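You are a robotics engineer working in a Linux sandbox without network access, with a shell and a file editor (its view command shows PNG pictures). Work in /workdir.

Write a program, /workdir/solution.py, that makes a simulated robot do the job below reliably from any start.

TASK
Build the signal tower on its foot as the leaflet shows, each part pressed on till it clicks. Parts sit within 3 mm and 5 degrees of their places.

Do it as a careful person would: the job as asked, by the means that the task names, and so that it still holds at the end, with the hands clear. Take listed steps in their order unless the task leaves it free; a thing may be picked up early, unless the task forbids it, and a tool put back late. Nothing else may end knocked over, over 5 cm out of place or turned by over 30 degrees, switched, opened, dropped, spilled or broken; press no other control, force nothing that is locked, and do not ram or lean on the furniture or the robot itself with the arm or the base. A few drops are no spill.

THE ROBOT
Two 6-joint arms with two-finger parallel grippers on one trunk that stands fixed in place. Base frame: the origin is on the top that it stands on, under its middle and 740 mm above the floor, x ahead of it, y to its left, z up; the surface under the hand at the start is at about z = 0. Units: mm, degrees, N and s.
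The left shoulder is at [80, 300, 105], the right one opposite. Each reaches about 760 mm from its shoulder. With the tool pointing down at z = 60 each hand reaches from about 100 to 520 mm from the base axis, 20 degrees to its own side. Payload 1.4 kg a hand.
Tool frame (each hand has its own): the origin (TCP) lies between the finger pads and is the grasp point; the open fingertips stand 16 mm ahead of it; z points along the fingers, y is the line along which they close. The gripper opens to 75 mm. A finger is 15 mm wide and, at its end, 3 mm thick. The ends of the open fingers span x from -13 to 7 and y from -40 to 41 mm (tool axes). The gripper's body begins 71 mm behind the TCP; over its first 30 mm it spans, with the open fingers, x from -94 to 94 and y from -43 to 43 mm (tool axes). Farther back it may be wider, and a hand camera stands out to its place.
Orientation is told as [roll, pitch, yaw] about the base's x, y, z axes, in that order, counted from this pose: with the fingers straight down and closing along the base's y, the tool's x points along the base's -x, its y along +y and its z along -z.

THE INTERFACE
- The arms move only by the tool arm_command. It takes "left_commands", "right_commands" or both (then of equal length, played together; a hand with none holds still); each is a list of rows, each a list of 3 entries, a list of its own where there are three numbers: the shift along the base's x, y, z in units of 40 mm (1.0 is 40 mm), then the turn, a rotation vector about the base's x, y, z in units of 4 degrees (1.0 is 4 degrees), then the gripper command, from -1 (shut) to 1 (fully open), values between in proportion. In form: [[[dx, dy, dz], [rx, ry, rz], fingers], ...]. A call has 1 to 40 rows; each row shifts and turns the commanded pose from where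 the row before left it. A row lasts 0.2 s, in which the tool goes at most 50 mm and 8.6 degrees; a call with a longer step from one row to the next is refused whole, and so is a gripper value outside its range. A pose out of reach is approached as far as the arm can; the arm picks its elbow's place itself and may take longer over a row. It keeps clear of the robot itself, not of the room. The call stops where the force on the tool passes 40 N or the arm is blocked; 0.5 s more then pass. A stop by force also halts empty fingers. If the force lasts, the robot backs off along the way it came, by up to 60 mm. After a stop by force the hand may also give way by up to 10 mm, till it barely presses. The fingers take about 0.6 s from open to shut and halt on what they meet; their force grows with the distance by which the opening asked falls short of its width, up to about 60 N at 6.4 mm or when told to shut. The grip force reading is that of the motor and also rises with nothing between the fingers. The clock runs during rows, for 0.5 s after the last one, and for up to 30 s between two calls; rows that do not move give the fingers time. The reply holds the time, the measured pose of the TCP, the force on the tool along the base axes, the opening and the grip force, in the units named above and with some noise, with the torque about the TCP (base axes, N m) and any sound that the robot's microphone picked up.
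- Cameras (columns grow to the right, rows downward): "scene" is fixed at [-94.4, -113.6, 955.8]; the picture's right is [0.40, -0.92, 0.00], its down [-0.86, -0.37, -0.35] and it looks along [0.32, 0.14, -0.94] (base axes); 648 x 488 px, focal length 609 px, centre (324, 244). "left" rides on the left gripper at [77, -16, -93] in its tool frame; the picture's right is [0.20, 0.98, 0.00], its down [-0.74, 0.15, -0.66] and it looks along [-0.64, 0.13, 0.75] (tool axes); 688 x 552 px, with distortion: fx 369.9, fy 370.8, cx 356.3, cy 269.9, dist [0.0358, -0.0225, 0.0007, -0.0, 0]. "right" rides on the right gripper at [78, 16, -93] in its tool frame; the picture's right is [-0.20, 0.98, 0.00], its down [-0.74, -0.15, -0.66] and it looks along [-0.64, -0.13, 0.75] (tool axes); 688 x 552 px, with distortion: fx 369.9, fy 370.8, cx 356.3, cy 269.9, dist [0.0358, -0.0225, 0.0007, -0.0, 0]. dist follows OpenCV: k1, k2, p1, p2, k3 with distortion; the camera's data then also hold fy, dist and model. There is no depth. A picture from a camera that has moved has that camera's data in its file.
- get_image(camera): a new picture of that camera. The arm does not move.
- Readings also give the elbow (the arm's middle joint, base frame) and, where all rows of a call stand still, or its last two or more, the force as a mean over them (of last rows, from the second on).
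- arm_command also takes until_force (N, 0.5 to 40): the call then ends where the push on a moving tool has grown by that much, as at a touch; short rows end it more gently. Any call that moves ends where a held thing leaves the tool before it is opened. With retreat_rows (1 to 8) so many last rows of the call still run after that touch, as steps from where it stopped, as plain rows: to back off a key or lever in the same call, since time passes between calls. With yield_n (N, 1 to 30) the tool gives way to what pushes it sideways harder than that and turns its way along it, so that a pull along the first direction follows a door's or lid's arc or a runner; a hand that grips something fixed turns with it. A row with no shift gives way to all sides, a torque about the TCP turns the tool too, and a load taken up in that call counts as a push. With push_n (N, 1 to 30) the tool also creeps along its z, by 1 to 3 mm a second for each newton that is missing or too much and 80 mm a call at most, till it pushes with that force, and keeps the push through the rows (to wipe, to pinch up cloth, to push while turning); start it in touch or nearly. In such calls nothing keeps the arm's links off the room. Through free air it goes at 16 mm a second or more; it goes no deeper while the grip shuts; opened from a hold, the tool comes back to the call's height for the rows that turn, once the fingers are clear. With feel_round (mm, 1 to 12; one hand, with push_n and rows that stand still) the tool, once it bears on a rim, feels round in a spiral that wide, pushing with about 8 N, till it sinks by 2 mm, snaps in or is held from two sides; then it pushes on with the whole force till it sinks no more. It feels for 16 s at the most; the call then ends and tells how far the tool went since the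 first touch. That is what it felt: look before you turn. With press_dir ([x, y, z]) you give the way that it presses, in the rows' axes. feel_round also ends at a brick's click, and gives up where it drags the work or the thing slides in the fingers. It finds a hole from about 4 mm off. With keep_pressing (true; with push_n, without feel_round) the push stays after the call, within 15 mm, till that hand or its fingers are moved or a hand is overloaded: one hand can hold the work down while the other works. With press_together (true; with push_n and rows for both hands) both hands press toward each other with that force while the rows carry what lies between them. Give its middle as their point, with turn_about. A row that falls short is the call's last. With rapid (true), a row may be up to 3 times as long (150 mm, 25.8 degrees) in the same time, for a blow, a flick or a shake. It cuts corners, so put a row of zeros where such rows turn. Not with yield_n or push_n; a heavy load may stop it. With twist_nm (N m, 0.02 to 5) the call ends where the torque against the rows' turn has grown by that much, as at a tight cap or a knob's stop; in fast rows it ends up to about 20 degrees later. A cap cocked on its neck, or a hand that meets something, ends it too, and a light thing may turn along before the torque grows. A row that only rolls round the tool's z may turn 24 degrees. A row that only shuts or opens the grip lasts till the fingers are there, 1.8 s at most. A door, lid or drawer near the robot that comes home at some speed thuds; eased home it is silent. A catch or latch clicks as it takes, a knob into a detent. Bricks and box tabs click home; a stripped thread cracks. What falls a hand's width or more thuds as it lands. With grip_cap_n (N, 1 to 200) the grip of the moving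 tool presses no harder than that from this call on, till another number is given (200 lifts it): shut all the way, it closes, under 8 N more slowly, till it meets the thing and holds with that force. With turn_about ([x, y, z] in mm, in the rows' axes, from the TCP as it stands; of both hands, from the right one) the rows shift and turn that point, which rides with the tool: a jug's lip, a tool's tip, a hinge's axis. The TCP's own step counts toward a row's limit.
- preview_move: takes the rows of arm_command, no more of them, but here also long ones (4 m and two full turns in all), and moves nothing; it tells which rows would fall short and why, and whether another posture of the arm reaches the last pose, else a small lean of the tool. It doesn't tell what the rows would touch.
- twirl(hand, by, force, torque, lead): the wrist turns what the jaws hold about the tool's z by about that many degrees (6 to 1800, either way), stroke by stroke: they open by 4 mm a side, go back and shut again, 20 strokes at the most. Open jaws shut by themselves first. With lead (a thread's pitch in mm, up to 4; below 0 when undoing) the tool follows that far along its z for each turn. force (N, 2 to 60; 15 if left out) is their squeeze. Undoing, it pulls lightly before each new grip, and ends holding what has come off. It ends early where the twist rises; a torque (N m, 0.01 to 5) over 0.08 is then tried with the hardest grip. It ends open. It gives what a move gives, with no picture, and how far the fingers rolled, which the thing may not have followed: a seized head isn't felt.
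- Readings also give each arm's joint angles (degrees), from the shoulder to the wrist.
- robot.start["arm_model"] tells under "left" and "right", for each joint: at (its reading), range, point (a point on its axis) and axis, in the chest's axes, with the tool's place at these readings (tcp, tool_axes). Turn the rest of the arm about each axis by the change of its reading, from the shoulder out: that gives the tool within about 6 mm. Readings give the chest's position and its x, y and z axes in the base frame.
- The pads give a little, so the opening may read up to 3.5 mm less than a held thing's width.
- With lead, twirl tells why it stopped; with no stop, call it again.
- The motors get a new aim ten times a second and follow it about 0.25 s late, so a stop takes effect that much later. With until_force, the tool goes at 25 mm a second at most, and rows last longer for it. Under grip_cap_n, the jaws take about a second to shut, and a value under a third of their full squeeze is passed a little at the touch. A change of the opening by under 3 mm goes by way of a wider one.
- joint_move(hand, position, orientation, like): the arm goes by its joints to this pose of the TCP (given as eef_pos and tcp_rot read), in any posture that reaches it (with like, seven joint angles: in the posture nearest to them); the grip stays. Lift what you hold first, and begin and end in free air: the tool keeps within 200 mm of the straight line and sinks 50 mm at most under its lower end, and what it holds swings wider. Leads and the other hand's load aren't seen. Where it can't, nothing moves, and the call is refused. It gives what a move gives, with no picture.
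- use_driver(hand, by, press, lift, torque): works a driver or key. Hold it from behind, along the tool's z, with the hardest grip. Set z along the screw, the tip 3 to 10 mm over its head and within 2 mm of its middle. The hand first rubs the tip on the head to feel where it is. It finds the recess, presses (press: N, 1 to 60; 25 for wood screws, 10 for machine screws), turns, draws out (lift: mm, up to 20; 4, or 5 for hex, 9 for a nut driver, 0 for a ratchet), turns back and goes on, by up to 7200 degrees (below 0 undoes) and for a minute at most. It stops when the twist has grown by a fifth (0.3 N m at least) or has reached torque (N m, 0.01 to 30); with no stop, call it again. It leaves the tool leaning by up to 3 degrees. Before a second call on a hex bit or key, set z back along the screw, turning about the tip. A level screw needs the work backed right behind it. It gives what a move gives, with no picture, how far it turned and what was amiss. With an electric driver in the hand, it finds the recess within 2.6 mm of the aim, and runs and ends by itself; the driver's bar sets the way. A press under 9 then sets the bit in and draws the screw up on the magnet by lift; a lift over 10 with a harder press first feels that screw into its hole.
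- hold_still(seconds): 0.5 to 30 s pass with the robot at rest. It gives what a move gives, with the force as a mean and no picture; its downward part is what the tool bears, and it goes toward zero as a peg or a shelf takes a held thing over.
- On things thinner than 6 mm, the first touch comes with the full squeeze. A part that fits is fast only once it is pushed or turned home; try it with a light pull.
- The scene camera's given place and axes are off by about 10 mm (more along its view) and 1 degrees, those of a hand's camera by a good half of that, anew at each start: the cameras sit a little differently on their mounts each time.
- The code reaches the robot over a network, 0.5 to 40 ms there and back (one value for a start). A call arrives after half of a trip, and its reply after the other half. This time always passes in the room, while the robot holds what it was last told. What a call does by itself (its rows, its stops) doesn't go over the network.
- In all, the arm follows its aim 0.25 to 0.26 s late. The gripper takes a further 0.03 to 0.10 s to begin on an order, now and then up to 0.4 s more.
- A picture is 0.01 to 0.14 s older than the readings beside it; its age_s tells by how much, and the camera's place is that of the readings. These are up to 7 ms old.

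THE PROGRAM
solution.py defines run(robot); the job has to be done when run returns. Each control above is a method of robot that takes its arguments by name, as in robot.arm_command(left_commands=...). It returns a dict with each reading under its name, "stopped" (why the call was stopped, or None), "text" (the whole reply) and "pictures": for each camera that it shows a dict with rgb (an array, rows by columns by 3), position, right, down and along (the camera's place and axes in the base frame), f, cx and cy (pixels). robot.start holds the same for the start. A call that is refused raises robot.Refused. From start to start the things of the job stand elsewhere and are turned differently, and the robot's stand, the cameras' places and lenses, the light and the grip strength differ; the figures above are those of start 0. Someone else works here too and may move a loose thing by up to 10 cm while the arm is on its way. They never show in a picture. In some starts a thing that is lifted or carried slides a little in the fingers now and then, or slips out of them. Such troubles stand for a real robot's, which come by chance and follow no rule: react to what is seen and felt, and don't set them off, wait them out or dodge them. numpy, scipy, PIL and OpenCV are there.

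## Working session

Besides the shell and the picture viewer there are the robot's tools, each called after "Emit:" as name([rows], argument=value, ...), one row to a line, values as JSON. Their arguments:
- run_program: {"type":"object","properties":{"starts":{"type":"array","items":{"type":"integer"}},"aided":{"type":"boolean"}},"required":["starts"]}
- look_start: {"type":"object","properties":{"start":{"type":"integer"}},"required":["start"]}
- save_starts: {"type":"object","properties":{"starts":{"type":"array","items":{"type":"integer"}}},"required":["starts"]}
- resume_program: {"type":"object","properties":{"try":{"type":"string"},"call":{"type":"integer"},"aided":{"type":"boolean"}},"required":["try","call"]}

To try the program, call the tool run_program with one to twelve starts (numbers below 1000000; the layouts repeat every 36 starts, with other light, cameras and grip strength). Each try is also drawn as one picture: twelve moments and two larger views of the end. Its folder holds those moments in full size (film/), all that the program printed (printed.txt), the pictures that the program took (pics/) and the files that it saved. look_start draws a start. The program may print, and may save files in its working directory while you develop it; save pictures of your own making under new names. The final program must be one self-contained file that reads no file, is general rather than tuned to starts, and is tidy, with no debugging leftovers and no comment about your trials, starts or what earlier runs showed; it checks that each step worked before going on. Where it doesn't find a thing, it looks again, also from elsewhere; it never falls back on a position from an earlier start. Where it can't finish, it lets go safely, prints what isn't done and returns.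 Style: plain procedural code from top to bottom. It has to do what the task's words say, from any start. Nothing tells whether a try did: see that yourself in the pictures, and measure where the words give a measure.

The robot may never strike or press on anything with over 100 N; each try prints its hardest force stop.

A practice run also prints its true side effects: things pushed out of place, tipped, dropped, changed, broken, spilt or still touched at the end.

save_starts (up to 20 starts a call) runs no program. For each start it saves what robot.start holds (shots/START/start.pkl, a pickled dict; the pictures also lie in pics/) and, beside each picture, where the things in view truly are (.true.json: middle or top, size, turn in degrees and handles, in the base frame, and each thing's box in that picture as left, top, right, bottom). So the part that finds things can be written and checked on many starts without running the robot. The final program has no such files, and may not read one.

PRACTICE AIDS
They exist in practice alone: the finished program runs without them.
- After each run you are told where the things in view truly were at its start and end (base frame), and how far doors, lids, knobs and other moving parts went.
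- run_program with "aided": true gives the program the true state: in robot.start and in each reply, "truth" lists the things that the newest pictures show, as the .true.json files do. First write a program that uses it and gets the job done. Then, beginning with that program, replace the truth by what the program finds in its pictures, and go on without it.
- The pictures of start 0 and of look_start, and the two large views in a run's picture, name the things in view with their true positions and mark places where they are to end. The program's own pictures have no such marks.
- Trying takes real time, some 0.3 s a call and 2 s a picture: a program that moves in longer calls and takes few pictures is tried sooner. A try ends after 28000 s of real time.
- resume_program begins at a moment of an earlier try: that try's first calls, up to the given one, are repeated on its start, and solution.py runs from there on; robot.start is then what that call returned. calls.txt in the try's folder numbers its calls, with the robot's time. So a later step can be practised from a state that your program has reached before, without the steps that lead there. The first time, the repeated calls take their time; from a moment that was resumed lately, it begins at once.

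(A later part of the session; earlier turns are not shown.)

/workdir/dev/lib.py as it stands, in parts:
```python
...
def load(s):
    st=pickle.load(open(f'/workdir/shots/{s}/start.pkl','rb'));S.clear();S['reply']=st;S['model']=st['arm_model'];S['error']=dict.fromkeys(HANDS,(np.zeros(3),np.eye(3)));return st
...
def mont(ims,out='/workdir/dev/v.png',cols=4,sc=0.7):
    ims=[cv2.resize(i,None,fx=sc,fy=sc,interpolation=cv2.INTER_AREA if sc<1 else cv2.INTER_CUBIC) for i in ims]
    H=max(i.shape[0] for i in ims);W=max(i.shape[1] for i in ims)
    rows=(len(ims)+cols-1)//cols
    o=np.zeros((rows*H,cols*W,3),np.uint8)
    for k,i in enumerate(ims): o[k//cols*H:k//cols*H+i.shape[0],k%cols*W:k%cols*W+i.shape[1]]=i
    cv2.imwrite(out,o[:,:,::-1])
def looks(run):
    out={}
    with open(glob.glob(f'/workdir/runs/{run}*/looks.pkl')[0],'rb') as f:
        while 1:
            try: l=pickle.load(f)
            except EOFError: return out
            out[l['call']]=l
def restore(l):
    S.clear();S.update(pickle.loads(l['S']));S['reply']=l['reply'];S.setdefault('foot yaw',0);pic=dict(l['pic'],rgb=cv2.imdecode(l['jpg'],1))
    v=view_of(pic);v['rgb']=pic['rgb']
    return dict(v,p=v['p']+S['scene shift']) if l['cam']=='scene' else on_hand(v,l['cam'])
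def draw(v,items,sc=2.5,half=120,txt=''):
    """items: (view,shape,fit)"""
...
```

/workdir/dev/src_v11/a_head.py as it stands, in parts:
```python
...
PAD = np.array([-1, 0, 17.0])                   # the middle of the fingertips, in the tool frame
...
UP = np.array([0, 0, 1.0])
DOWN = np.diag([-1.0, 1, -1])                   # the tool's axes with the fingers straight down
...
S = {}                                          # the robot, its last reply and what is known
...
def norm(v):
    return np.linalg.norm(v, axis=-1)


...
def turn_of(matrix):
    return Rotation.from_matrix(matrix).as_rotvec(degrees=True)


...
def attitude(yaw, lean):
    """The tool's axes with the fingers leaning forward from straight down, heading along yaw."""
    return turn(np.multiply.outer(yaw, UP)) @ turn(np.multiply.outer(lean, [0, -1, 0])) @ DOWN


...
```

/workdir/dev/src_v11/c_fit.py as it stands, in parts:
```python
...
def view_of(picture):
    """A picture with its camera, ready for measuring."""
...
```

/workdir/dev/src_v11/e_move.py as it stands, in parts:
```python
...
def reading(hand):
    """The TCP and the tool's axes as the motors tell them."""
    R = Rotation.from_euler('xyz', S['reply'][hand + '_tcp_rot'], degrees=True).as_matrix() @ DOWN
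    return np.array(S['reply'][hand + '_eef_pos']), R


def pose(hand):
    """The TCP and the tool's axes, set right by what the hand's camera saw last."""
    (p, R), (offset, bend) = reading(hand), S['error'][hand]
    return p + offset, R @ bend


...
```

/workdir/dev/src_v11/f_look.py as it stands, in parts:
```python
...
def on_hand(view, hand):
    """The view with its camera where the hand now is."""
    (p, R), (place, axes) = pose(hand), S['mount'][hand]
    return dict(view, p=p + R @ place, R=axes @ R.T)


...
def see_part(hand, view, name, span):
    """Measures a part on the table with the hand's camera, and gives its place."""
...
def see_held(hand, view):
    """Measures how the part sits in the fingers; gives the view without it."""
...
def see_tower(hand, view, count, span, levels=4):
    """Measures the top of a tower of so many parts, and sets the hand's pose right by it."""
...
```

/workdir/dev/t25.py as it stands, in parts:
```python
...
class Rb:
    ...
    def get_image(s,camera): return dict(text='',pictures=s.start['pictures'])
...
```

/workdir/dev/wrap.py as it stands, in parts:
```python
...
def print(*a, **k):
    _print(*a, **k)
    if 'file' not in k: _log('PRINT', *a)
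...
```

```bash
cd /workdir && W=200 dev/lg 073_start383 0 85 'mv \|pic ' ; cat dev/lib.py | head -60; cat dev/t74.py
```

```text
[0] STEP built 0 snaps 0 pops 0
[0] SURVEY
[1]   calib left 1.00 [77.0,-15.6,-88.9]
[2]   calib right 0.98 [75.3,18.3,-94.5]
[4] PARK left
[5] PARK right
[7] TRAVEL right [277.0,-119.0,90.0] 39.8 15
[7] PARK left
[9]   locate (70, 6) share 0.74 7.8 d [1.3,-1.1,-0.5] tilt [0.6,-2.8]
[9]   tower err [-2.1,5.2,0.6] bend [2.5,1.4,-0.7] 
[9] TRAVEL left [279.1,-124.2,90.0] -62.7 25
[9] PARK right
[12]   locate (70, 6) share 0.72 8.3 d [8.6,-13.8,4.5] tilt [-2.3,-0.3]
[12]   tower err [-5.4,14.2,-4.3] bend [2.0,0.8,-0.9] 
[12] SEARCH ['black base', 'green lamp', 'green lens', 'yellow lamp', 'yellow lens', 'red lamp', 'red lens', 'grey buzzer', 'white cap']
[13] STEP built 0 snaps 0 pops 0
[13] SEARCH ['black base']
[14] PICK right green lamp -24.6 0
[14] TRAVEL right [171.5,-258.6,68.0] -24.6 0
[14] PARK left
[17]   locate (36, 6) share 0.70 9.4 d [0.8,-4.3,0.3] tilt [1.4,-0.4]
[17]   locate (16, 6) share 0.47 6.5 d [-0.4,0.1,-11.8] tilt [-0.3,1.3]
[17]   locate (16, 6) share 0.47 6.3 d [-0.7,1.0,-18.4] tilt [0.8,-0.9]
[17]   locate (16, 6) share 0.64 7.0 d [-1.0,0.4,-9.0] tilt [1.9,-0.3]
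[17]   locate (16, 6) share 0.92 8.0 d [0.6,-0.4,-1.1] tilt [0.2,0.0]
[17]   see_part green lamp [174.4,-263.5,0.0] err [2.7,-7.1,0.1] bend [2.2,-0.1,-0.7]
[20]   locate (6, 2) share 0.67 9.2 d [0.2,-0.4,-0.0] tilt [0.2,0.2]
[20]   see_part green lamp [174.8,-263.6,0.0] err [2.7,-7.1,0.1] bend [2.0,-0.1,-0.7]
[23]   locate (6, 2) share 0.68 8.8 d [0.0,0.3,-0.3] tilt [0.1,0.2]
[23]   see_part green lamp [174.8,-263.2,0.0] err [2.7,-7.1,0.4] bend [1.8,-0.2,-0.7]
[23] GRASP right green lamp [174.8,-263.2,0.0] 2.0
[27]   locate (4, 2.0) share 0.75 10.0 d [1.1,-0.8,0.3] tilt [-0.1,-0.2]
[27]   held [-3.4,-0.4,18.5] [0.0,0.1]
[27] STEP built 0 snaps 0 pops 0
[27] PUT_DOWN right [420.0,-300.0,0.0] -15.0
[27] TRAVEL right [420.0,-300.0,70.0] -15.0 -0.0
[27] PARK left
[29]   locate (4, 2.0) share 0.73 9.4 d [-0.0,0.1,0.2] tilt [-0.1,-0.1]
[29]   held [-3.4,-0.3,18.3] [0.1,-0.1]
[37]   locate (16, 6) share 0.67 8.4 d [-1.0,-0.1,-1.5] tilt [-0.3,1.2]
[37]   locate (16, 6) share 0.56 7.0 d [-0.7,0.4,-11.1] tilt [0.3,0.0]
[37]   locate (16, 6) share 0.58 6.8 d [-0.7,0.3,-19.8] tilt [0.6,0.0]
[37]   locate (16, 6) share 0.62 6.8 d [-0.9,0.5,-8.8] tilt [0.5,0.0]
[37]   locate (16, 6) share 0.93 7.8 d [0.4,-0.2,-0.5] tilt [-1.2,0.5]
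[37]   see_part green lamp [418.6,-298.3,0.0] err [2.7,-7.1,2.0] bend [0.7,0.4,-0.7]
[37] STEP built 0 snaps 0 pops 0
[37] SEARCH ['black base']
[38] PICK left black base -64.6 20
[38] TRAVEL left [228.9,-55.3,68.0] -64.6 20
[38] PARK right
[41]   locate (36, 6) share 0.84 12.0 d [0.4,0.8,-0.6] tilt [-0.4,-0.1]
[41]   locate (16, 6) share 0.60 7.7 d [0.1,-0.4,11.6] tilt [-0.3,0.1]
[41]   locate (16, 6) share 0.65 8.6 d [0.0,0.2,-8.3] tilt [-0.3,-0.3]
[41]   locate (16, 6) share 0.74 9.3 d [-0.1,0.1,2.0] tilt [-0.3,-0.1]
[41]   locate (16, 6) share 0.74 6.2 d [0.2,-0.4,11.7] tilt [-0.4,0.5]
[41]   see_part black base [228.7,-54.7,0.0] err [-2.7,7.1,-3.6] bend [2.4,0.9,-1.1]
[43]   locate (6, 2) share 0.90 12.6 d [0.4,0.0,0.5] tilt [-0.2,0.1]
[43]   see_part black base [229.0,-54.6,0.0] err [-2.7,7.1,-4.1] bend [2.5,1.0,-1.1]
[45]   locate (6, 2) share 0.84 11.3 d [-1.6,-1.2,-0.1] tilt [-0.0,-0.1]
[45]   see_part black base [227.4,-55.9,0.0] err [-2.7,7.1,-4.0] bend [2.6,1.0,-1.1]
[45] GRASP left black base [227.4,-55.9,0.0] 6.9
[49]   locate (4, 2.0) share 0.78 10.4 d [0.3,0.5,1.0] tilt [0.0,0.1]
[49]   held [1.2,0.0,22.3] [-19.4,0.4]
[49] STEP built 0 snaps 0 pops 0
[49] MOUNT left -62.8
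[49] TRAVEL left [281.8,-131.4,69.0] -62.8 19.8
[49] PARK right
[51]   locate (4, 2.0) share 0.80 10.7 d [-0.0,0.1,0.1] tilt [-0.0,-0.0]
[51]   held [1.3,0.0,22.2] [-19.4,0.4]
[51]   locate (30, 6) share 0.76 8.3 d [-1.3,-0.5,0.5] tilt [0.1,-0.2]
[51]   tower err [-1.5,7.8,-4.5] bend [2.5,0.8,-1.1] off [1.8,2.7,39.0] tilt [0.1,0.6]
[53]   locate (4, 2.0) share 0.81 10.8 d [0.0,0.0,0.0] tilt [-0.1,-0.0]
[53]   held [1.3,0.1,22.1] [-19.4,0.3]
[53]   locate (4, 1.5) share 0.79 7.7 d [-1.3,-0.5,-0.1] tilt [-0.0,0.1]
[53]   tower err [-0.3,8.3,-4.4] bend [2.5,0.8,-1.1] off [1.9,2.3,18.9] tilt [0.2,0.2]
[55]   locate (4, 2.0) share 0.78 10.2 d [0.0,-0.0,-0.0] tilt [0.0,0.0]
[55]   held [1.3,0.1,22.2] [-19.4,0.3]
[55]   locate (4, 1.5) share 0.77 6.8 d [-0.7,-0.6,0.1] tilt [0.0,0.0]
[55]   tower err [0.4,8.9,-4.5] bend [2.5,0.9,-1.1] off [0.7,-0.0,13.9] tilt [0.2,0.1]
[57]   locate (4, 2.0) share 0.79 10.5 d [-0.0,-0.1,-0.0] tilt [0.0,-0.0]
[57]   held [1.3,0.0,22.2] [-19.4,0.4]
[57]   locate (4, 1.5) share 0.70 6.2 d [0.3,-1.0,-0.3] tilt [-0.1,-0.0]
[57]   tower err [0.2,9.9,-4.2] bend [2.6,0.9,-1.1] off [-0.7,0.6,8.0] tilt [0.4,0.2]
[60] STEP built 1 snaps 0 pops 0
[60] FASTEN left
[60] SEE_TOP left 0
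[63]   locate (12, 6.0) share 0.85 12.1 d [-0.3,1.9,1.7] tilt [-0.1,0.3]
[63] PRESS left black base [281.4,-129.3,57.7]
[67] PUSH left 0 6 0.3 None
[72] STEP built 1 snaps 1 pops 0
[72] SEARCH ['green lamp']
[73] PICK right green lamp 1.7 20
[73] TRAVEL right [412.3,-289.8,68.0] 1.7 20
[73] PARK left
[76]   locate (36, 6) share 0.73 9.8 d [8.0,-5.3,0.9] tilt [-0.6,-1.2]
[76]   locate (16, 6) share 0.47 6.9 d [-0.8,-0.0,-11.1] tilt [-0.4,-0.6]
[76]   locate (16, 6) share 0.48 6.2 d [-1.1,0.1,-19.0] tilt [-0.1,-0.5]
[76]   locate (16, 6) share 0.58 6.8 d [-0.4,-0.1,-9.3] tilt [-0.5,-0.4]
[76]   locate (16, 6) share 0.82 6.5 d [0.2,-0.2,0.2] tilt [-1.6,-0.8]
[76]   see_part green lamp [419.5,-296.7,0.0] err [2.7,-7.1,1.0] bend [1.8,1.0,-1.1]
[79]   locate (6, 2) share 0.76 9.9 d [-0.0,-1.3,0.6] tilt [0.1,-0.3]
[79]   see_part green lamp [419.6,-298.3,0.0] err [2.7,-7.1,0.4] bend [2.1,0.9,-1.2]
[81]   locate (6, 2) share 0.78 9.7 d [0.1,-0.8,0.2] tilt [0.1,-0.2]
[81]   see_part green lamp [419.8,-299.2,0.0] err [2.7,-7.1,0.2] bend [2.3,0.8,-1.3]
[81] GRASP right green lamp [419.8,-299.2,0.0] 3.9
[85]   locate (4, 2.0) share 0.76 9.4 d [-0.9,0.2,-0.1] tilt [0.2,0.0]
[85]   held [0.6,-0.4,20.1] [-19.8,-0.1]
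[85] STEP built 1 snaps 1 pops 0
[85] MOUNT right 37.2
[85] TRAVEL right [281.8,-131.4,85.0] 37.2 20.2
[85] PARK left
import glob,pickle,json,numpy as np,cv2,sys,time
src=''.join(open(f).read() for f in sorted(glob.glob('/workdir/src/[a-z]_*.py')))
exec(compile(src,'sol','exec'),globals())
STARTS=sorted(int(f.split('/')[-2]) for f in glob.glob('/workdir/shots/*/start.pkl'))
def load(s):
    st=pickle.load(open(f'/workdir/shots/{s}/start.pkl','rb'));S.clear();S['reply']=st;S['model']=st['arm_model'];S['error']=dict.fromkeys(HANDS,(np.zeros(3),np.eye(3)));return st
def truth(s,cam='scene'):
    return json.load(open(f'/workdir/shots/{s}/pics/000_{cam}.true.json'))['things']
def short(n):
    return {'black terminal base':'black base','white top cap':'white cap'}.get(n,n.replace(' unit',''))
def mont(ims,out='/workdir/dev/v.png',cols=4,sc=0.7):
    ims=[cv2.resize(i,None,fx=sc,fy=sc,interpolation=cv2.INTER_AREA if sc<1 else cv2.INTER_CUBIC) for i in ims]
    H=max(i.shape[0] for i in ims);W=max(i.shape[1] for i in ims)
    rows=(len(ims)+cols-1)//cols
    o=np.zeros((rows*H,cols*W,3),np.uint8)
    for k,i in enumerate(ims): o[k//cols*H:k//cols*H+i.shape[0],k%cols*W:k%cols*W+i.shape[1]]=i
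    cv2.imwrite(out,o[:,:,::-1])
def looks(run):
    out={}
    with open(glob.glob(f'/workdir/runs/{run}*/looks.pkl')[0],'rb') as f:
        while 1:
            try: l=pickle.load(f)
            except EOFError: return out
            out[l['call']]=l
def restore(l):
    S.clear();S.update(pickle.loads(l['S']));S['reply']=l['reply'];S.setdefault('foot yaw',0);pic=dict(l['pic'],rgb=cv2.imdecode(l['jpg'],1))
    v=view_of(pic);v['rgb']=pic['rgb']
    return dict(v,p=v['p']+S['scene shift']) if l['cam']=='scene' else on_hand(v,l['cam'])
def draw(v,items,sc=2.5,half=120,txt=''):
    """items: (view,shape,fit)"""
    D=[]
    for w,sh,f in items:
        P,uv,n=placed(w,sh,f['p'],f['R']);off,g=nearest_edges(w,uv,n,1.5);D.append((uv,(np.abs(off)<.9)&(g>.025)))
    U=np.vstack([d[0] for d in D]);c=((U.min(0)+U.max(0))/2).round()
    M=np.array([[-sc,0,sc*(c[0]+half)],[0,-sc,sc*(c[1]+half)]],float)
    im=cv2.warpAffine((255*(v['rgb']/255.)**0.7).astype(np.uint8),M,(int(2*half*sc),int(2*half*sc)),flags=cv2.INTER_CUBIC)
    for uv,ok in D:
        for u,o in zip(uv@M[:,:2].T+M[:,2],ok): cv2.circle(im,(int(u[0]*8),int(u[1]*8)),8,(0,255,255) if o else (255,0,255),-1,cv2.LINE_AA,3)
    cv2.putText(im,txt,(5,20),0,.6,(255,255,0),2)
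    return im
def raw(l,sc=1):
    im=cv2.imdecode(l['jpg'],1);im=np.ascontiguousarray(im if l['cam']=='scene' else im[::-1,::-1]);cv2.putText(im,str(l['call']),(5,25),0,0.8,(255,255,0),2);return im
def at_call(run,call):
    """state at a checkpoint, with joint angles from the logged poses"""
    import re
    d=glob.glob(f'/workdir/runs/{run}*')[0];L=looks(run);l=L[max(c for c in L if c<=call)]
    cps=pickle.load(open(d+'/cps.pkl','rb'));S.clear();S.update(pickle.loads(cps[max(c for c in cps if c<=call)]));S['reply']=dict(l['reply'])
    for ln in open(d+'/log.txt'):
        m=re.match(r'\[(\d+)\]\s+mv (\w) \d+ \S+ > (\S+) (\S+) F \S+ g (\S+)',ln)
        if m and int(m[1])<=call:
            h={'l':'left','r':'right'}[m[2]];S['reply'].update({h+'_eef_pos':eval(m[3]),h+'_tcp_rot':eval(m[4]),h+'_finger_gap':float(m[5])})
    for h in HANDS:
        p,R=pose(h);a,s=inverse(h,p[None],R[None]);j=np.zeros(7);j[JOINTS]=a[0];S['reply'][h+'_joint angles']=j
exec(open('/workdir/dev/lib.py').read())
ims=[]
for a in sys.argv[1:]:
    run,cs=a.split(':');L=looks(run)
    for c in cs.split(','): ims.append(raw(L[int(c)]))
mont(ims,cols=4,sc=0.68)
```

```bash
cd /workdir && cat > dev/t90.py <<'E'
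exec(open('/workdir/dev/lib.py').read())
from PIL import Image
L=looks('073_start383');l=L[41];restore(l)
def cam(j):
    u,_,vt=np.linalg.svd(np.array([j['right'],j['down'],j['along']],float));return np.array(j['position']),u@vt
p,R=reading('left');cp,cR=cam(l['pic']);np_,nR=(cp-p)@R,cR@R
def at(n):
    j=json.load(open(f'/workdir/runs/072_start383/pics/{n:03d}_left.json'));j['rgb']=np.array(Image.open(f'/workdir/runs/072_start383/pics/{n:03d}_left.png').convert('RGB'))
    cp,cR=cam(j);R=cR.T@nR;p=cp-R@np_
    S['reply']['left_eef_pos']=p;S['reply']['left_tcp_rot']=Rotation.from_matrix(R@DOWN).as_euler('xyz',degrees=True)
    v=view_of(j);v['rgb']=j['rgb'];return on_hand(v,'left')
f=lambda a:np.round(a,1).tolist()
_loc=locate
fits=[]
def locate(v,sh,p,R,*a):
    o=_loc(v,sh,p,R,*a);print('   locate',a,'share %.2f %.1f'%(o['share'],o['score']),f(o['p']-p),f(np.degrees((o['R'][:,2]-R[:,2])[:2])),'yaw %.1f'%turn_of(o['R'])[2]);fits.append((v,sh,o));return o
if __name__=='__main__':
  ims=[]
  for n,s in((49,36),(51,6),(53,6)):
    place=see_part('left',at(n),'black base',s);print(n,f(place),f(S['error']['left'][0]))
  p,R=pose('left');R=attitude(-64.6,20);p=place+6.9*UP-R@PAD
  S['held']=dict(hand='left',name='black base',p=(place-p)@R,R=R.T)
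  see_held('left',at(58));print(f(S['held']['p']))
  for n in(60,63,65,67,76,85,94,102,105,107,111,113):
    fits.clear();v=at(n)
    see_tower('left',see_held('left',v),0,30 if n in(60,102) else 4)
    p,R=pose('left');print(n,'held',f(S['held']['p']),'err',f(S['error']['left'][0]),'off',f(p+R@S['held']['p']-S['foot']-26*UP),'tilt',f(np.degrees((R@S['held']['R'][:,2])[:2])))
    ims.append(draw(v,fits,sc=1.3,half=170,txt=str(n)))
  mont(ims,sc=1)
E
python3 dev/t90.py
```

```text
   locate (36, 6) share 0.86 11.7 [0.4, 0.8, -0.6] [-0.5, 0.1] yaw -0.0
   locate (16, 6) share 0.59 7.5 [0.2, -0.4, 11.4] [-0.4, 0.1] yaw -0.0
   locate (16, 6) share 0.65 8.6 [-0.1, 0.2, -8.3] [-0.2, -0.3] yaw -0.0
   locate (16, 6) share 0.72 8.9 [-0.6, 0.8, 2.7] [0.0, -0.5] yaw -0.0
   locate (16, 6) share 0.69 6.0 [0.2, -0.4, 11.6] [-0.4, 0.5] yaw -0.0
49 [228.6, -54.5, 0.0] [-2.7, 7.1, -3.6]
   locate (6, 2) share 0.88 12.5 [-0.4, 0.0, -0.1] [-0.1, -0.1] yaw 0.0
51 [228.1, -54.6, 0.0] [-2.7, 7.1, -3.5]
   locate (6, 2) share 0.79 11.0 [0.8, -0.6, 0.4] [-0.0, -0.1] yaw 0.0
53 [228.8, -55.2, 0.0] [-2.7, 7.1, -3.9]
   locate (4, 2.0) share 0.79 10.4 [0.3, -0.4, 1.0] [0.2, 0.1] yaw -0.1
[0.6, 0.1, 22.7]
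   locate (4, 2.0) share 0.83 10.5 [-0.1, 0.0, 0.0] [0.1, 0.1] yaw 1.9
   locate (30, 6) share 0.77 7.9 [-0.9, -0.1, 0.3] [0.0, 0.1] yaw -1.8
60 held [0.6, 0.1, 22.6] err [-1.8, 7.2, -4.2] off [3.3, -0.1, 40.9] tilt [-0.1, 0.4]
   locate (4, 2.0) share 0.78 10.2 [0.0, -0.0, -0.0] [-0.0, 0.0] yaw 1.7
   locate (4, 1.5) share 0.85 7.5 [-1.7, -1.4, 0.5] [0.0, 0.1] yaw -2.0
63 held [0.6, 0.1, 22.6] err [-0.1, 8.5, -4.7] off [1.2, 1.4, 18.5] tilt [0.1, -0.2]
   locate (4, 2.0) share 0.78 10.0 [0.0, -0.0, -0.0] [0.0, 0.0] yaw 1.6
   locate (4, 1.5) share 0.73 6.4 [-0.4, -0.6, -0.5] [-0.0, 0.0] yaw -2.0
65 held [0.6, 0.1, 22.7] err [0.3, 9.1, -4.3] off [-0.4, 0.3, 14.0] tilt [0.2, -0.1]
   locate (4, 2.0) share 0.81 10.3 [-0.0, -0.0, 0.0] [0.0, 0.0] yaw 1.6
   locate (4, 1.5) share 0.78 6.4 [0.4, -0.8, 0.1] [-0.1, -0.1] yaw -1.9
67 held [0.6, 0.0, 22.6] err [-0.0, 9.9, -4.4] off [-0.7, 1.1, 7.8] tilt [0.4, 0.0]
   locate (4, 2.0) share 0.79 10.0 [0.0, -0.0, -0.0] [-0.0, -0.0] yaw 1.6
   locate (4, 1.5) share 0.79 6.5 [-0.2, -0.3, 0.5] [-0.1, -0.0] yaw -1.9
76 held [0.6, 0.0, 22.7] err [0.2, 10.2, -4.9] off [-0.6, 0.9, 4.1] tilt [0.6, -0.5]
   locate (4, 2.0) share 0.79 10.1 [-0.0, 0.1, 0.0] [0.1, 0.0] yaw 1.7
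   locate (4, 1.5) share 0.79 6.6 [0.7, 0.9, -0.8] [-0.1, -0.1] yaw -1.8
85 held [0.6, 0.0, 22.6] err [-0.4, 9.3, -4.1] off [0.9, -2.2, 9.5] tilt [0.3, 0.5]
   locate (4, 2.0) share 0.78 10.4 [-0.0, 0.1, 0.0] [-0.0, -0.0] yaw 1.7
   locate (4, 1.5) share 0.72 6.4 [-0.2, 0.2, -0.8] [-0.0, -0.1] yaw -1.9
94 held [0.7, 0.0, 22.6] err [-0.2, 9.1, -3.3] off [0.9, -2.2, 9.7] tilt [-0.2, 1.6]
   locate (4, 2.0) share 0.75 9.5 [-0.0, 0.1, 0.1] [0.1, -0.1] yaw -19.9
   locate (30, 6) share 0.71 7.5 [0.6, 0.6, -0.7] [0.1, -0.9] yaw -2.0
102 held [0.7, 0.0, 22.5] err [-0.9, 9.4, -2.7] off [-0.6, 1.8, 37.3] tilt [0.5, 0.3]
   locate (4, 2.0) share 0.78 9.9 [0.1, -0.1, -0.1] [-0.1, 0.0] yaw -19.9
   locate (4, 1.5) share 0.74 6.8 [-0.6, -0.4, 0.5] [-0.1, -0.0] yaw -1.8
105 held [0.7, 0.1, 22.5] err [-0.3, 9.8, -3.2] off [0.0, 0.3, 20.1] tilt [0.5, 0.4]
   locate (4, 2.0) share 0.76 9.5 [-0.0, 0.1, 0.0] [0.0, -0.0] yaw -20.0
   locate (4, 1.5) share 0.64 6.0 [-0.3, -0.1, 0.5] [-0.1, -0.1] yaw -1.8
107 held [0.7, 0.1, 22.5] err [0.0, 10.0, -3.8] off [0.6, -0.8, 13.1] tilt [0.6, 0.5]
   locate (4, 2.0) share 0.74 9.4 [-0.0, -0.0, -0.0] [0.1, -0.0] yaw -20.1
   locate (4, 1.5) share 0.63 5.8 [-0.8, -0.3, 0.7] [-0.0, 0.0] yaw -1.9
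111 held [0.7, 0.1, 22.5] err [0.8, 10.3, -4.4] off [0.0, 1.1, 5.9] tilt [0.7, 0.2]
   locate (4, 2.0) share 0.76 9.6 [-0.0, 0.0, 0.0] [0.1, 0.0] yaw -20.2
   locate (4, 1.5) share 0.62 5.7 [-0.2, -0.4, 0.1] [-0.0, 0.0] yaw -1.9
113 held [0.7, 0.1, 22.5] err [1.0, 10.8, -4.5] off [0.5, -0.1, 8.5] tilt [0.7, 0.4]
```

View /workdir/dev/v.png

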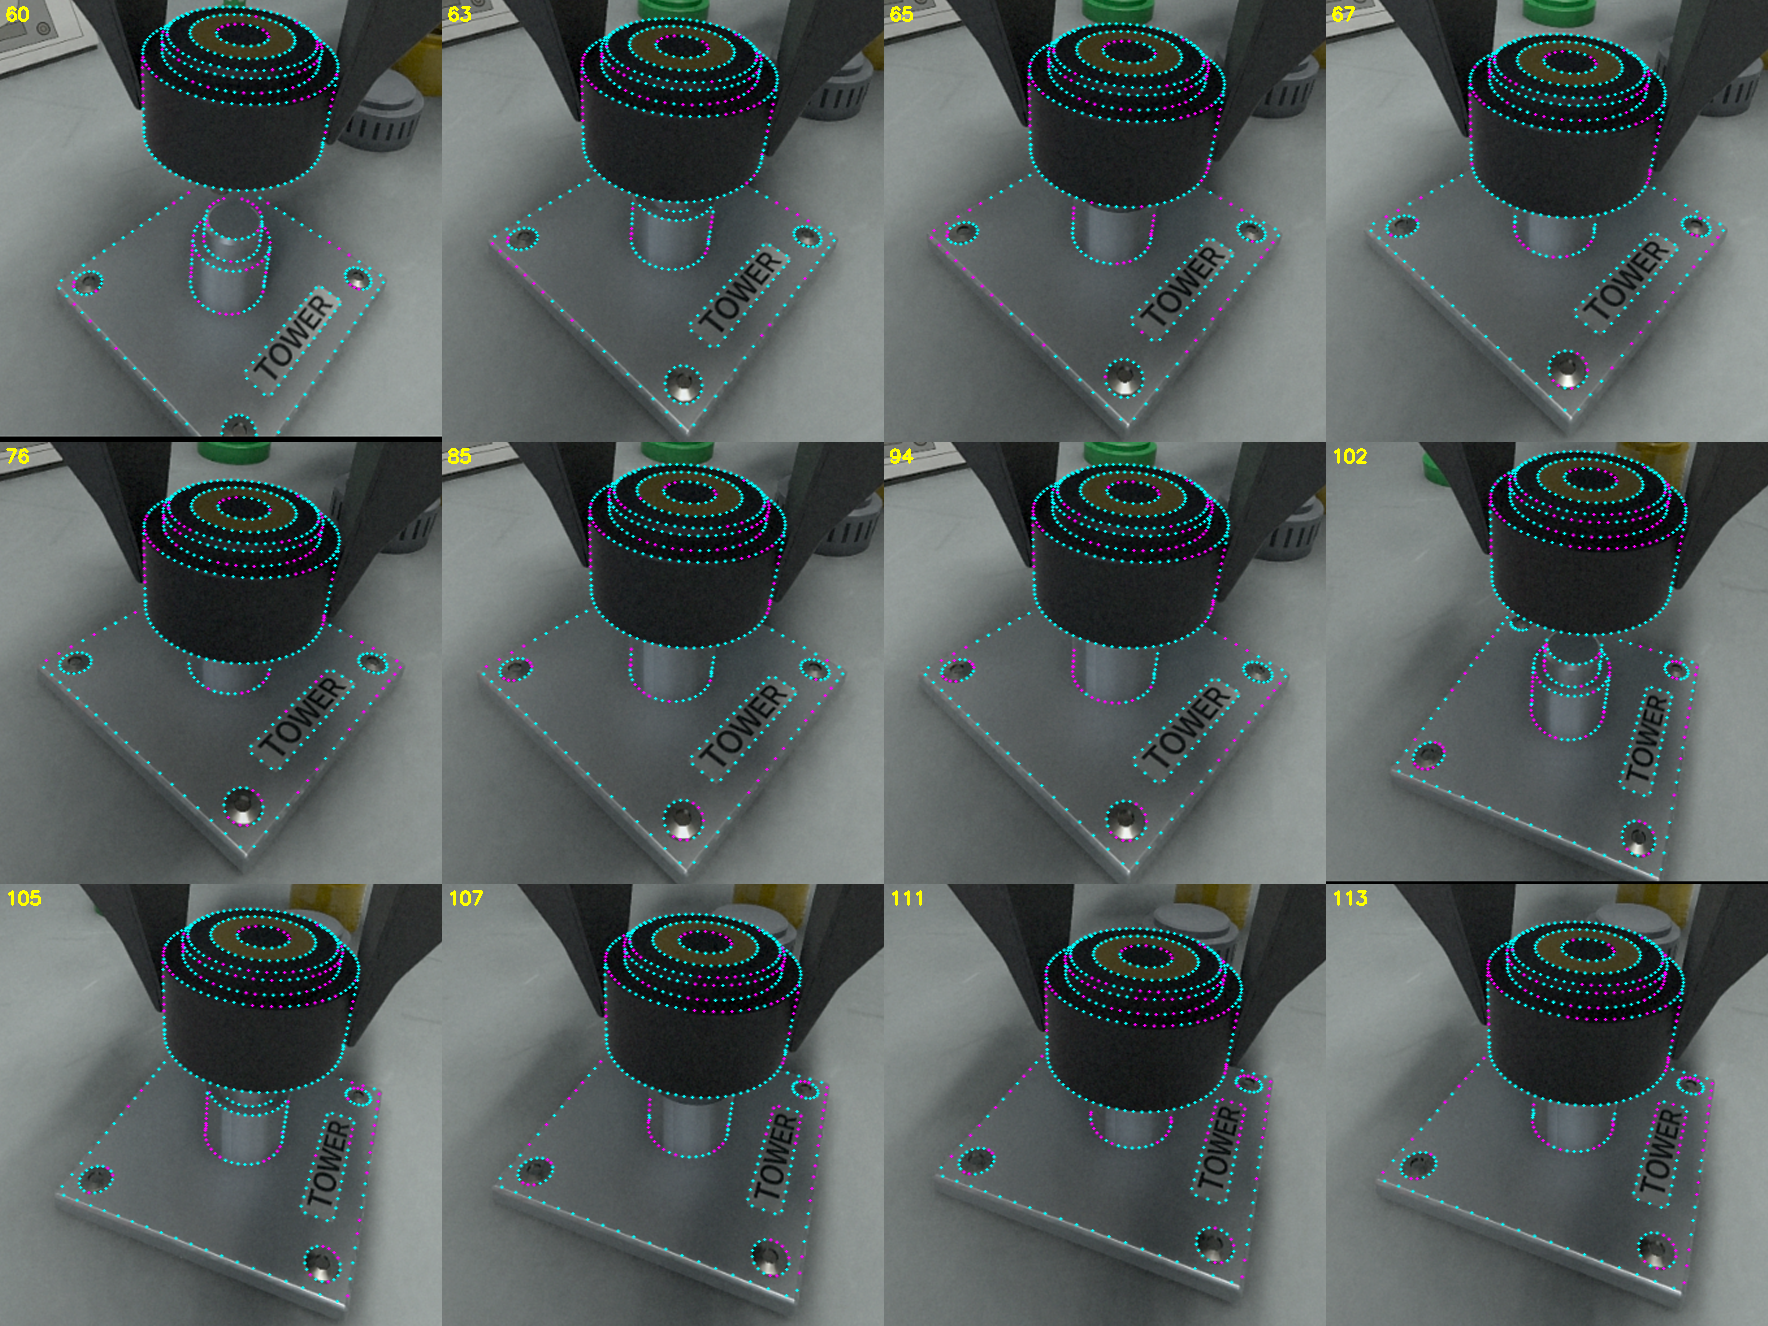

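```bash
cd /workdir && cat > solution.py <<'E'
import numpy as np
def run(robot):
    def show(tag,r):
        t=[x for x in r.get('truth') or [] if 'base' in x['name']]
        print(tag,[(x['centre'],x.get('foot_top_z'),x.get('tilt')) for x in t])
    show('start',robot.start)
    show('scene',robot.get_image(camera='scene'))
    for gap in (46,53,66):
        r=robot.arm_command(left_commands=[[[0,0,0],[0,0,0],2*gap/75-1]]*3)
        print(gap,r['left_eef_pos'],r['left_tcp_rot'],r['left_force'],r['left_finger_gap'],[l for l in r['text'].split('\n') if 'heard' in l])
        show('pic',robot.get_image(camera='left'))
E
```

```text
(no output)
```

Emit:
resume_program(try="072_start383", call=99, aided=true)

```text
start 383: the program ran to its end; ended at 110 s after 7 calls; force stops 0; side effects: none; picture: runs/074_start383/film.png
truly, at the start (base frame, mm): black terminal base middle [227.0, -53.0, 15.0], turned 82.0 degrees; green lamp unit middle [169.0, -258.0, 19.0], turned 92.0 degrees; green lens middle [278.0, 63.0, 19.0], turned -22.0 degrees; yellow lamp unit middle [99.0, 164.0, 19.0], turned -121.0 degrees; yellow lens middle [297.0, -338.0, 19.0], turned 152.0 degrees; red lamp unit middle [368.0, -28.0, 19.0], turned -78.0 degrees; red lens middle [124.0, -79.0, 19.0], turned 111.0 degrees; grey buzzer middle [294.0, -261.0, 14.0], turned 93.0 degrees; white top cap middle [169.0, -165.0, 9.0], turned 18.0 degrees; orange finger pin middle [320.0, 305.0, 24.0], turned -90.0 degrees; orange finger pin middle [320.0, 345.0, 24.0], turned -90.0 degrees; orange finger pin middle [320.0, 385.0, 24.0], turned -90.0 degrees; orange finger pin middle [320.0, 425.0, 24.0], turned -90.0 degrees; leaflet middle [549.0, 570.0, 133.0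], turned -90.0 degrees; leaflet middle [559.0, 0.0, 133.0], turned -91.0 degrees
truly, at the end (base frame, mm): black terminal base middle [344.0, -216.0, 15.0], turned 6.0 degrees; green lamp unit middle [417.0, -292.0, 19.0], turned 102.0 degrees; yellow lamp unit middle [99.0, 164.0, 19.0], turned -121.0 degrees; yellow lens middle [297.0, -338.0, 19.0], turned 152.0 degrees; red lamp unit middle [368.0, -28.0, 19.0], turned -78.0 degrees; red lens middle [124.0, -79.0, 19.0], turned 111.0 degrees; grey buzzer middle [294.0, -264.0, 14.0], turned 93.0 degrees; white top cap middle [169.0, -165.0, 9.0], turned 18.0 degrees; leaflet middle [559.0, 0.0, 133.0], turned -91.0 degrees; orange finger pin middle [320.0, 305.0, 24.0], turned -90.0 degrees
start [([281.0, -132.0, 48.0], [33.0, 63.0], 0)]
scene [([281.0, -132.0, 48.0], [34.0, 63.0], 0)]
46 [281.2, -136.9, 61.6] [3.3, -20.7, -86.3] [-1.9, 2.1, -1.6] 48.7 []
pic [([282.0, -133.0, 49.0], [35.0, 64.0], 1)]
53 [281.4, -136.8, 61.7] [3.4, -20.7, -86.3] [-0.8, 0.2, 0.1] 52.7 []
pic [([344.0, -216.0, 15.0], [0.0, 29.0], 180)]
66 [280.8, -136.2, 60.7] [3.3, -20.5, -86.3] [0.4, 1.3, -0.3] 65.7 []
pic [([344.0, -216.0, 15.0], [0.0, 29.0], 180)]
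```

```bash
cd /workdir; cat > solution.py <<'E'
import numpy as np
def run(robot):
    def show(tag,r):
        t=[x for x in r.get('truth') or [] if 'base' in x['name']]
        print(tag,[(x['centre'],x.get('foot_top_z'),x.get('tilt')) for x in t])
    r=robot.hold_still(seconds=1)
    print(r['left_eef_pos'],r['left_tcp_rot'],r['left_force'],r['left_finger_gap'],r['left_grasp_force'])
    show('scene',robot.get_image(camera='left'))
    for gap in (44,46,46,48,49,50,51,53):
        r=robot.arm_command(left_commands=[[[0,0,0],[0,0,0],2*gap/75-1]]*3)
        print(gap,r['left_eef_pos'],r['left_tcp_rot'],r['left_force'],r['left_finger_gap'],r['left_grasp_force'],[l for l in r['text'].split('\n') if 'heard' in l])
        show('pic',robot.get_image(camera='left'))
E
```

```text
(no output)
```

Emit:
resume_program(try="072_start383", call=99, aided=true)

```text
start 383: the program ran to its end; ended at 118 s after 18 calls; force stops 0; side effects: none; picture: runs/075_start383/film.png
truly, at the start (base frame, mm): black terminal base middle [227.0, -53.0, 15.0], turned 82.0 degrees; green lamp unit middle [169.0, -258.0, 19.0], turned 92.0 degrees; green lens middle [278.0, 63.0, 19.0], turned -22.0 degrees; yellow lamp unit middle [99.0, 164.0, 19.0], turned -121.0 degrees; yellow lens middle [297.0, -338.0, 19.0], turned 152.0 degrees; red lamp unit middle [368.0, -28.0, 19.0], turned -78.0 degrees; red lens middle [124.0, -79.0, 19.0], turned 111.0 degrees; grey buzzer middle [294.0, -261.0, 14.0], turned 93.0 degrees; white top cap middle [169.0, -165.0, 9.0], turned 18.0 degrees; orange finger pin middle [320.0, 305.0, 24.0], turned -90.0 degrees; orange finger pin middle [320.0, 345.0, 24.0], turned -90.0 degrees; orange finger pin middle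 [320.0, 385.0, 24.0], turned -90.0 degrees; orange finger pin middle [320.0, 425.0, 24.0], turned -90.0 degrees; leaflet middle [549.0, 570.0, 133.0], turned -90.0 degrees; leaflet middle [559.0, 0.0, 133.0], turned -91.0 degrees
truly, at the end (base frame, mm): black terminal base middle [322.0, -211.0, 15.0], turned -33.0 degrees; green lamp unit middle [417.0, -292.0, 19.0], turned 102.0 degrees; yellow lamp unit middle [99.0, 164.0, 19.0], turned -121.0 degrees; yellow lens middle [297.0, -338.0, 19.0], turned 152.0 degrees; red lamp unit middle [368.0, -28.0, 19.0], turned -78.0 degrees; red lens middle [124.0, -79.0, 19.0], turned 111.0 degrees; grey buzzer middle [293.0, -263.0, 14.0], turned 93.0 degrees; white top cap middle [169.0, -165.0, 9.0], turned 18.0 degrees; leaflet middle [559.0, 0.0, 133.0], turned -91.0 degrees; orange finger pin middle [320.0, 305.0, 24.0], turned -90.0 degrees
[280.9, -135.7, 60.9] [3.2, -20.7, -86.1] [-1.3, 2.7, -2.0] 48.3 54.9
scene [([281.0, -132.0, 49.0], [34.0, 63.0], 1)]
44 [281.5, -136.8, 62.0] [3.4, -20.8, -86.3] [1.2, -0.8, 0.2] 48.5 33.9 []
pic [([282.0, -133.0, 50.0], [35.0, 64.0], 1)]
46 [280.6, -136.3, 61.1] [3.4, -20.7, -86.3] [0.2, -0.4, 0.3] 48.7 17.4 []
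pic [([282.0, -133.0, 49.0], [34.0, 63.0], 1)]
46 [280.6, -136.3, 61.1] [3.4, -20.7, -86.3] [0.4, -0.6, 0.0] 48.7 17.5 []
pic [([282.0, -133.0, 49.0], [34.0, 63.0], 1)]
48 [280.7, -136.2, 61.1] [3.3, -20.7, -86.3] [-0.7, 0.1, 1.0] 48.9 6.7 []
pic [([282.0, -133.0, 49.0], [34.0, 63.0], 1)]
49 [280.9, -137.4, 61.6] [3.4, -20.9, -86.4] [-1.0, 2.2, -0.6] 48.9 0.1 []
pic [([322.0, -211.0, 15.0], [0.0, 29.0], 180)]
50 [280.6, -136.2, 60.0] [3.3, -20.7, -86.4] [-0.9, 1.1, -1.4] 50.0 0.2 []
pic [([322.0, -211.0, 15.0], [0.0, 29.0], 180)]
51 [281.1, -137.5, 62.1] [3.4, -20.9, -86.4] [-1.4, 3.0, -1.3] 50.8 0.0 []
pic [([322.0, -211.0, 15.0], [0.0, 29.0], 180)]
53 [280.3, -136.1, 60.0] [3.3, -20.7, -86.4] [2.0, -2.4, 1.4] 52.9 0.2 []
pic [([322.0, -211.0, 15.0], [0.0, 29.0], 180)]
```

```bash
cd /workdir && cat > dev/t91.py <<'E'
import glob,re,numpy as np
rows=[]
for f in sorted(glob.glob('runs/0[5-7]*/log.txt')):
    prev=None;run=[]
    for ln in open(f):
        m=re.match(r'\[(\d+)\]\s+mv (\w) (\d+) (\S+) > (\S+) (\S+) F (\S+) g (\S+)',ln)
        if not m: continue
        c,h,n,d,p,r,F,g=int(m[1]),m[2],int(m[3]),np.array(eval(m[4])),np.array(eval(m[5])),eval(m[6]),np.array(eval(m[7])),float(m[8])
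        if prev and prev[1]==h and n==3 and not d.any() and 64<g<68 and prev[0]==c-1:
            b=np.array([80,300 if h=='l' else -300])
            rows.append((f.split('/')[1],c,h,np.linalg.norm(p[:2]-b),p[2],r[1],np.linalg.norm(p-prev[2]),np.linalg.norm(F-prev[3]),p-prev[2]))
        prev=(c,h,p,F)
d=np.array([r[6] for r in rows]);R=np.array([r[3] for r in rows]);Z=np.array([r[4] for r in rows])
print(len(d),np.percentile(d,[50,75,90,95,99]))
for a in range(150,520,30):
    k=(R>=a)&(R<a+30)
    if k.any(): print(a,k.sum(),np.round(np.percentile(d[k],[50,90,100]),2),(d[k]>.6).sum())
for r in sorted(rows,key=lambda r:-r[6])[:25]: print(r[:3],np.round(r[3:8],1),r[8].round(1))
E
python3 dev/t91.py
```

```text
569 [0.53851648 0.9539392  1.43527001 1.75840616 3.51859157]
150 8 [0.57 0.78 0.88] 3
180 6 [0.55 1.5  2.  ] 2
210 27 [0.44 1.23 1.47] 10
240 160 [0.55 1.37 2.42] 74
270 32 [0.46 0.96 1.54] 11
300 66 [0.59 1.48 2.12] 31
330 97 [0.45 1.36 5.13] 38
360 80 [0.47 1.43 2.44] 33
390 36 [0.46 2.24 5.24] 16
420 26 [0.52 1.55 2.1 ] 11
450 26 [0.57 2.48 5.62] 12
480 5 [1.12 3.66 5.35] 4
('068_start358', 36, 'l') [450.8  21.8  11.3   5.6   1.7] [-3.8  4.1  0.6]
('061_start286', 36, 'l') [451.9  21.2  10.9   5.6   2.9] [-4.2  3.6  0.7]
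('068_start338', 39, 'r') [496.4  22.2  22.5   5.4   2.8] [-0.3 -5.3  0.7]
('071_start363', 33, 'l') [412.8  19.2  -1.9   5.2   4.1] [-1.8  4.9  0.5]
('062_start311', 34, 'r') [355.6  21.7  10.6   5.1   3.8] [ 1.1 -5.   0.3]
('068_start336', 37, 'r') [408.9  21.3  21.3   5.    3.5] [-2.  -4.5  0.7]
('061_start272', 55, 'l') [394.5  58.8 -22.1   2.8   5.8] [ 0.9 -1.9  1.9]
('053_start262', 119, 'l') [479.8  98.9 -26.9   2.7   7. ] [-0.4  1.3 -2.3]
('053_start269', 356, 'l') [378.3 231.3 -35.8   2.4   5.9] [ 0.  -0.8  2.3]
('068_start328', 61, 'r') [262.2  55.7 -21.5   2.4   2.8] [2.1 0.8 0.9]
('061_start272', 154, 'l') [395.3 125.3 -12.9   2.4   3.3] [ 0.6 -1.7  1.6]
('071_start367', 150, 'l') [383.4 120.2 -19.8   2.3   2.1] [ 1.6 -0.4  1.6]
('061_start316', 148, 'l') [472.2 122.1 -28.2   2.3   2.6] [ 0.  -0.9  2.1]
('053_start280', 65, 'r') [263.1  75.6 -20.1   2.2   3.7] [1.8 0.8 1. ]
('061_start316', 119, 'l') [473.3  94.  -23.6   2.2   6.9] [-0.4  1.2 -1.8]
('053_start259', 111, 'l') [380.   92.1 -34.2   2.2   3.3] [-0.4 -1.8  1.2]
('068_start357', 68, 'r') [309.   76.4 -21.1   2.1   3.5] [-0.3  1.9  0.9]
('061_start287', 62, 'r') [427.8  61.6 -22.3   2.1   2.6] [0.7 1.3 1.5]
('071_start361', 219, 'r') [329.2 162.3 -28.7   2.1   5. ] [1.2 1.4 1. ]
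('062_start292', 355, 'r') [257.2 237.8 -36.9   2.1   2.9] [1.9 0.5 0.7]
('062_start300', 37, 'l') [409.8  57.1  -8.7   2.1   8.7] [ 0.  -1.3  1.6]
('068_start348', 80, 'l') [181.8  28.7  23.4   2.    3. ] [ 1.4 -1.4  0.3]
('068_start344', 97, 'r') [339.1  77.4 -20.6   2.    4.7] [0.2 1.6 1.1]
('071_start368', 264, 'r') [264.  214.5 -22.2   1.9   5.1] [1.6 0.3 1. ]
('053_start258', 49, 'l') [434.1  55.1 -21.2   1.9   0.8] [ 1.5 -1.1  0.4]
```

```bash
cd /workdir && cat > solution.py <<'E'
import numpy as np,time
def run(robot):
    r=robot.preview_move(left_commands=[[[0,0,0],[0,0,0],-1]]);print(list(r),r['text'][:300])
    for k in range(30):
        r=robot.get_image(camera='left');p=r['pictures']['left']
        print(r.get('time_s'),np.round(p['position'],1),p.get('age_s'),r.get('left_joint angles'))
        time.sleep(0.05)
    for k in range(12):
        r=robot.hold_still(seconds=0.5+0.03*k);print(r['time_s'],r['left_eef_pos'],r['left_joint angles'],r['left_force'])
E
```

```text
(no output)
```

Emit:
resume_program(try="072_start383", call=99, aided=true)

```text
start 383: the program ran to its end; ended at 123 s after 43 calls; force stops 0; side effects: st cup is still touched; picture: runs/076_start383/film.png
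truly, at the start (base frame, mm): black terminal base middle [227.0, -53.0, 15.0], turned 82.0 degrees; green lamp unit middle [169.0, -258.0, 19.0], turned 92.0 degrees; green lens middle [278.0, 63.0, 19.0], turned -22.0 degrees; yellow lamp unit middle [99.0, 164.0, 19.0], turned -121.0 degrees; yellow lens middle [297.0, -338.0, 19.0], turned 152.0 degrees; red lamp unit middle [368.0, -28.0, 19.0], turned -78.0 degrees; red lens middle [124.0, -79.0, 19.0], turned 111.0 degrees; grey buzzer middle [294.0, -261.0, 14.0], turned 93.0 degrees; white top cap middle [169.0, -165.0, 9.0], turned 18.0 degrees; orange finger pin middle [320.0, 305.0, 24.0], turned -90.0 degrees; orange finger pin middle [320.0, 345.0, 24.0], turned -90.0 degrees; orange finger pin middle [320.0, 385.0, 24.0], turned -90.0 degrees; orange finger pin middle [320.0, 425.0, 24.0], turned -90.0 degrees; leaflet middle [549.0, 570.0, 133.0], turned -90.0 degrees; leaflet middle [559.0, 0.0, 133.0], turned -91.0 degrees
truly, at the end (base frame, mm): black terminal base middle [281.0, -132.0, 49.0], turned 62.0 degrees; green lamp unit middle [417.0, -292.0, 19.0], turned 102.0 degrees; yellow lamp unit middle [99.0, 164.0, 19.0], turned -121.0 degrees; yellow lens middle [297.0, -338.0, 19.0], turned 152.0 degrees; red lamp unit middle [368.0, -28.0, 19.0], turned -78.0 degrees; red lens middle [124.0, -79.0, 19.0], turned 111.0 degrees; grey buzzer middle [294.0, -261.0, 14.0], turned 93.0 degrees; white top cap middle [169.0, -165.0, 9.0], turned 18.0 degrees; leaflet middle [559.0, 0.0, 133.0], turned -91.0 degrees; orange finger pin middle [320.0, 305.0, 24.0], turned -90.0 degrees
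['stopped', 'text', 'every row is in reach', 'truth', 'pictures'] every row is in reach
None [253.2 -32.4 120.6] 0.047 None
None [253.3 -32.4 120.8] 0.026 None
None [253.4 -32.4 120.7] 0.053 None
None [253.4 -32.5 120.7] 0.032 None
None [253.4 -32.5 120.7] 0.035 None
None [253.4 -32.5 120.7] 0.048 None
None [253.4 -32.5 120.7] 0.041 None
None [253.2 -32.6 120.8] 0.054 None
None [253.2 -32.6 120.8] 0.034 None
None [253.2 -32.6 120.8] 0.037 None
None [253.2 -32.6 120.8] 0.04 None
None [253.2 -32.6 120.8] 0.053 None
None [253.2 -32.6 120.8] 0.056 None
None [253.2 -32.6 120.8] 0.036 None
None [253.2 -32.6 120.8] 0.039 None
None [253.2 -32.6 120.8] 0.052 None
None [253.2 -32.6 120.8] 0.032 None
None [253.2 -32.6 120.8] 0.035 None
None [253.2 -32.6 120.8] 0.038 None
None [253.2 -32.6 120.9] 0.041 None
None [253.2 -32.6 120.9] 0.054 None
None [253.2 -32.6 120.9] 0.033 None
None [253.2 -32.6 120.9] 0.026 None
None [253.2 -32.6 120.9] 0.039 None
None [253.2 -32.6 120.9] 0.053 None
None [253.2 -32.6 120.9] 0.046 None
None [253.2 -32.6 120.9] 0.025 None
None [253.2 -32.6 120.9] 0.038 None
None [253.2 -32.6 120.9] 0.041 None
None [253.2 -32.6 120.9] 0.044 None
110.0 [280.9, -135.7, 61.0] [63.3, 40.3, 0.0, 64.5, 54.8, 85.1, -21.3] [-1.8, 1.7, -1.8]
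111.1 [280.9, -135.7, 61.0] [63.3, 40.4, 0.0, 64.5, 54.8, 85.1, -21.3] [-1.0, 2.3, -1.2]
112.2 [280.9, -135.7, 61.1] [63.3, 40.4, 0.0, 64.5, 54.8, 85.1, -21.3] [-0.8, 1.9, -0.6]
113.3 [280.9, -135.7, 61.1] [63.3, 40.4, 0.0, 64.5, 54.8, 85.1, -21.3] [-0.5, 1.0, -1.0]
114.4 [280.9, -135.8, 61.1] [63.3, 40.4, 0.0, 64.5, 54.8, 85.1, -21.3] [-1.2, 1.9, -0.9]
115.6 [280.9, -135.8, 61.1] [63.3, 40.4, 0.0, 64.5, 54.8, 85.1, -21.3] [-1.0, 2.0, -0.7]
116.8 [280.9, -135.8, 61.2] [63.3, 40.4, 0.0, 64.5, 54.8, 85.1, -21.3] [-0.1, 1.5, -0.7]
118.0 [280.9, -135.8, 61.2] [63.3, 40.4, 0.0, 64.5, 54.8, 85.1, -21.3] [-0.1, 0.5, -1.3]
119.2 [280.9, -135.9, 61.2] [63.3, 40.4, 0.0, 64.5, 54.8, 85.1, -21.3] [0.0, 0.8, -0.9]
120.5 [280.9, -135.9, 61.2] [63.3, 40.4, 0.0, 64.5, 54.8, 85.1, -21.3] [-0.1, 0.1, -1.0]
121.8 [280.9, -135.9, 61.2] [63.3, 40.4, 0.0, 64.5, 54.8, 85.1, -21.3] [-0.4, 0.7, -1.0]
123.1 [280.9, -135.9, 61.2] [63.3, 40.4, 0.0, 64.4, 54.8, 85.1, -21.3] [0.0, 0.8, -0.1]
```

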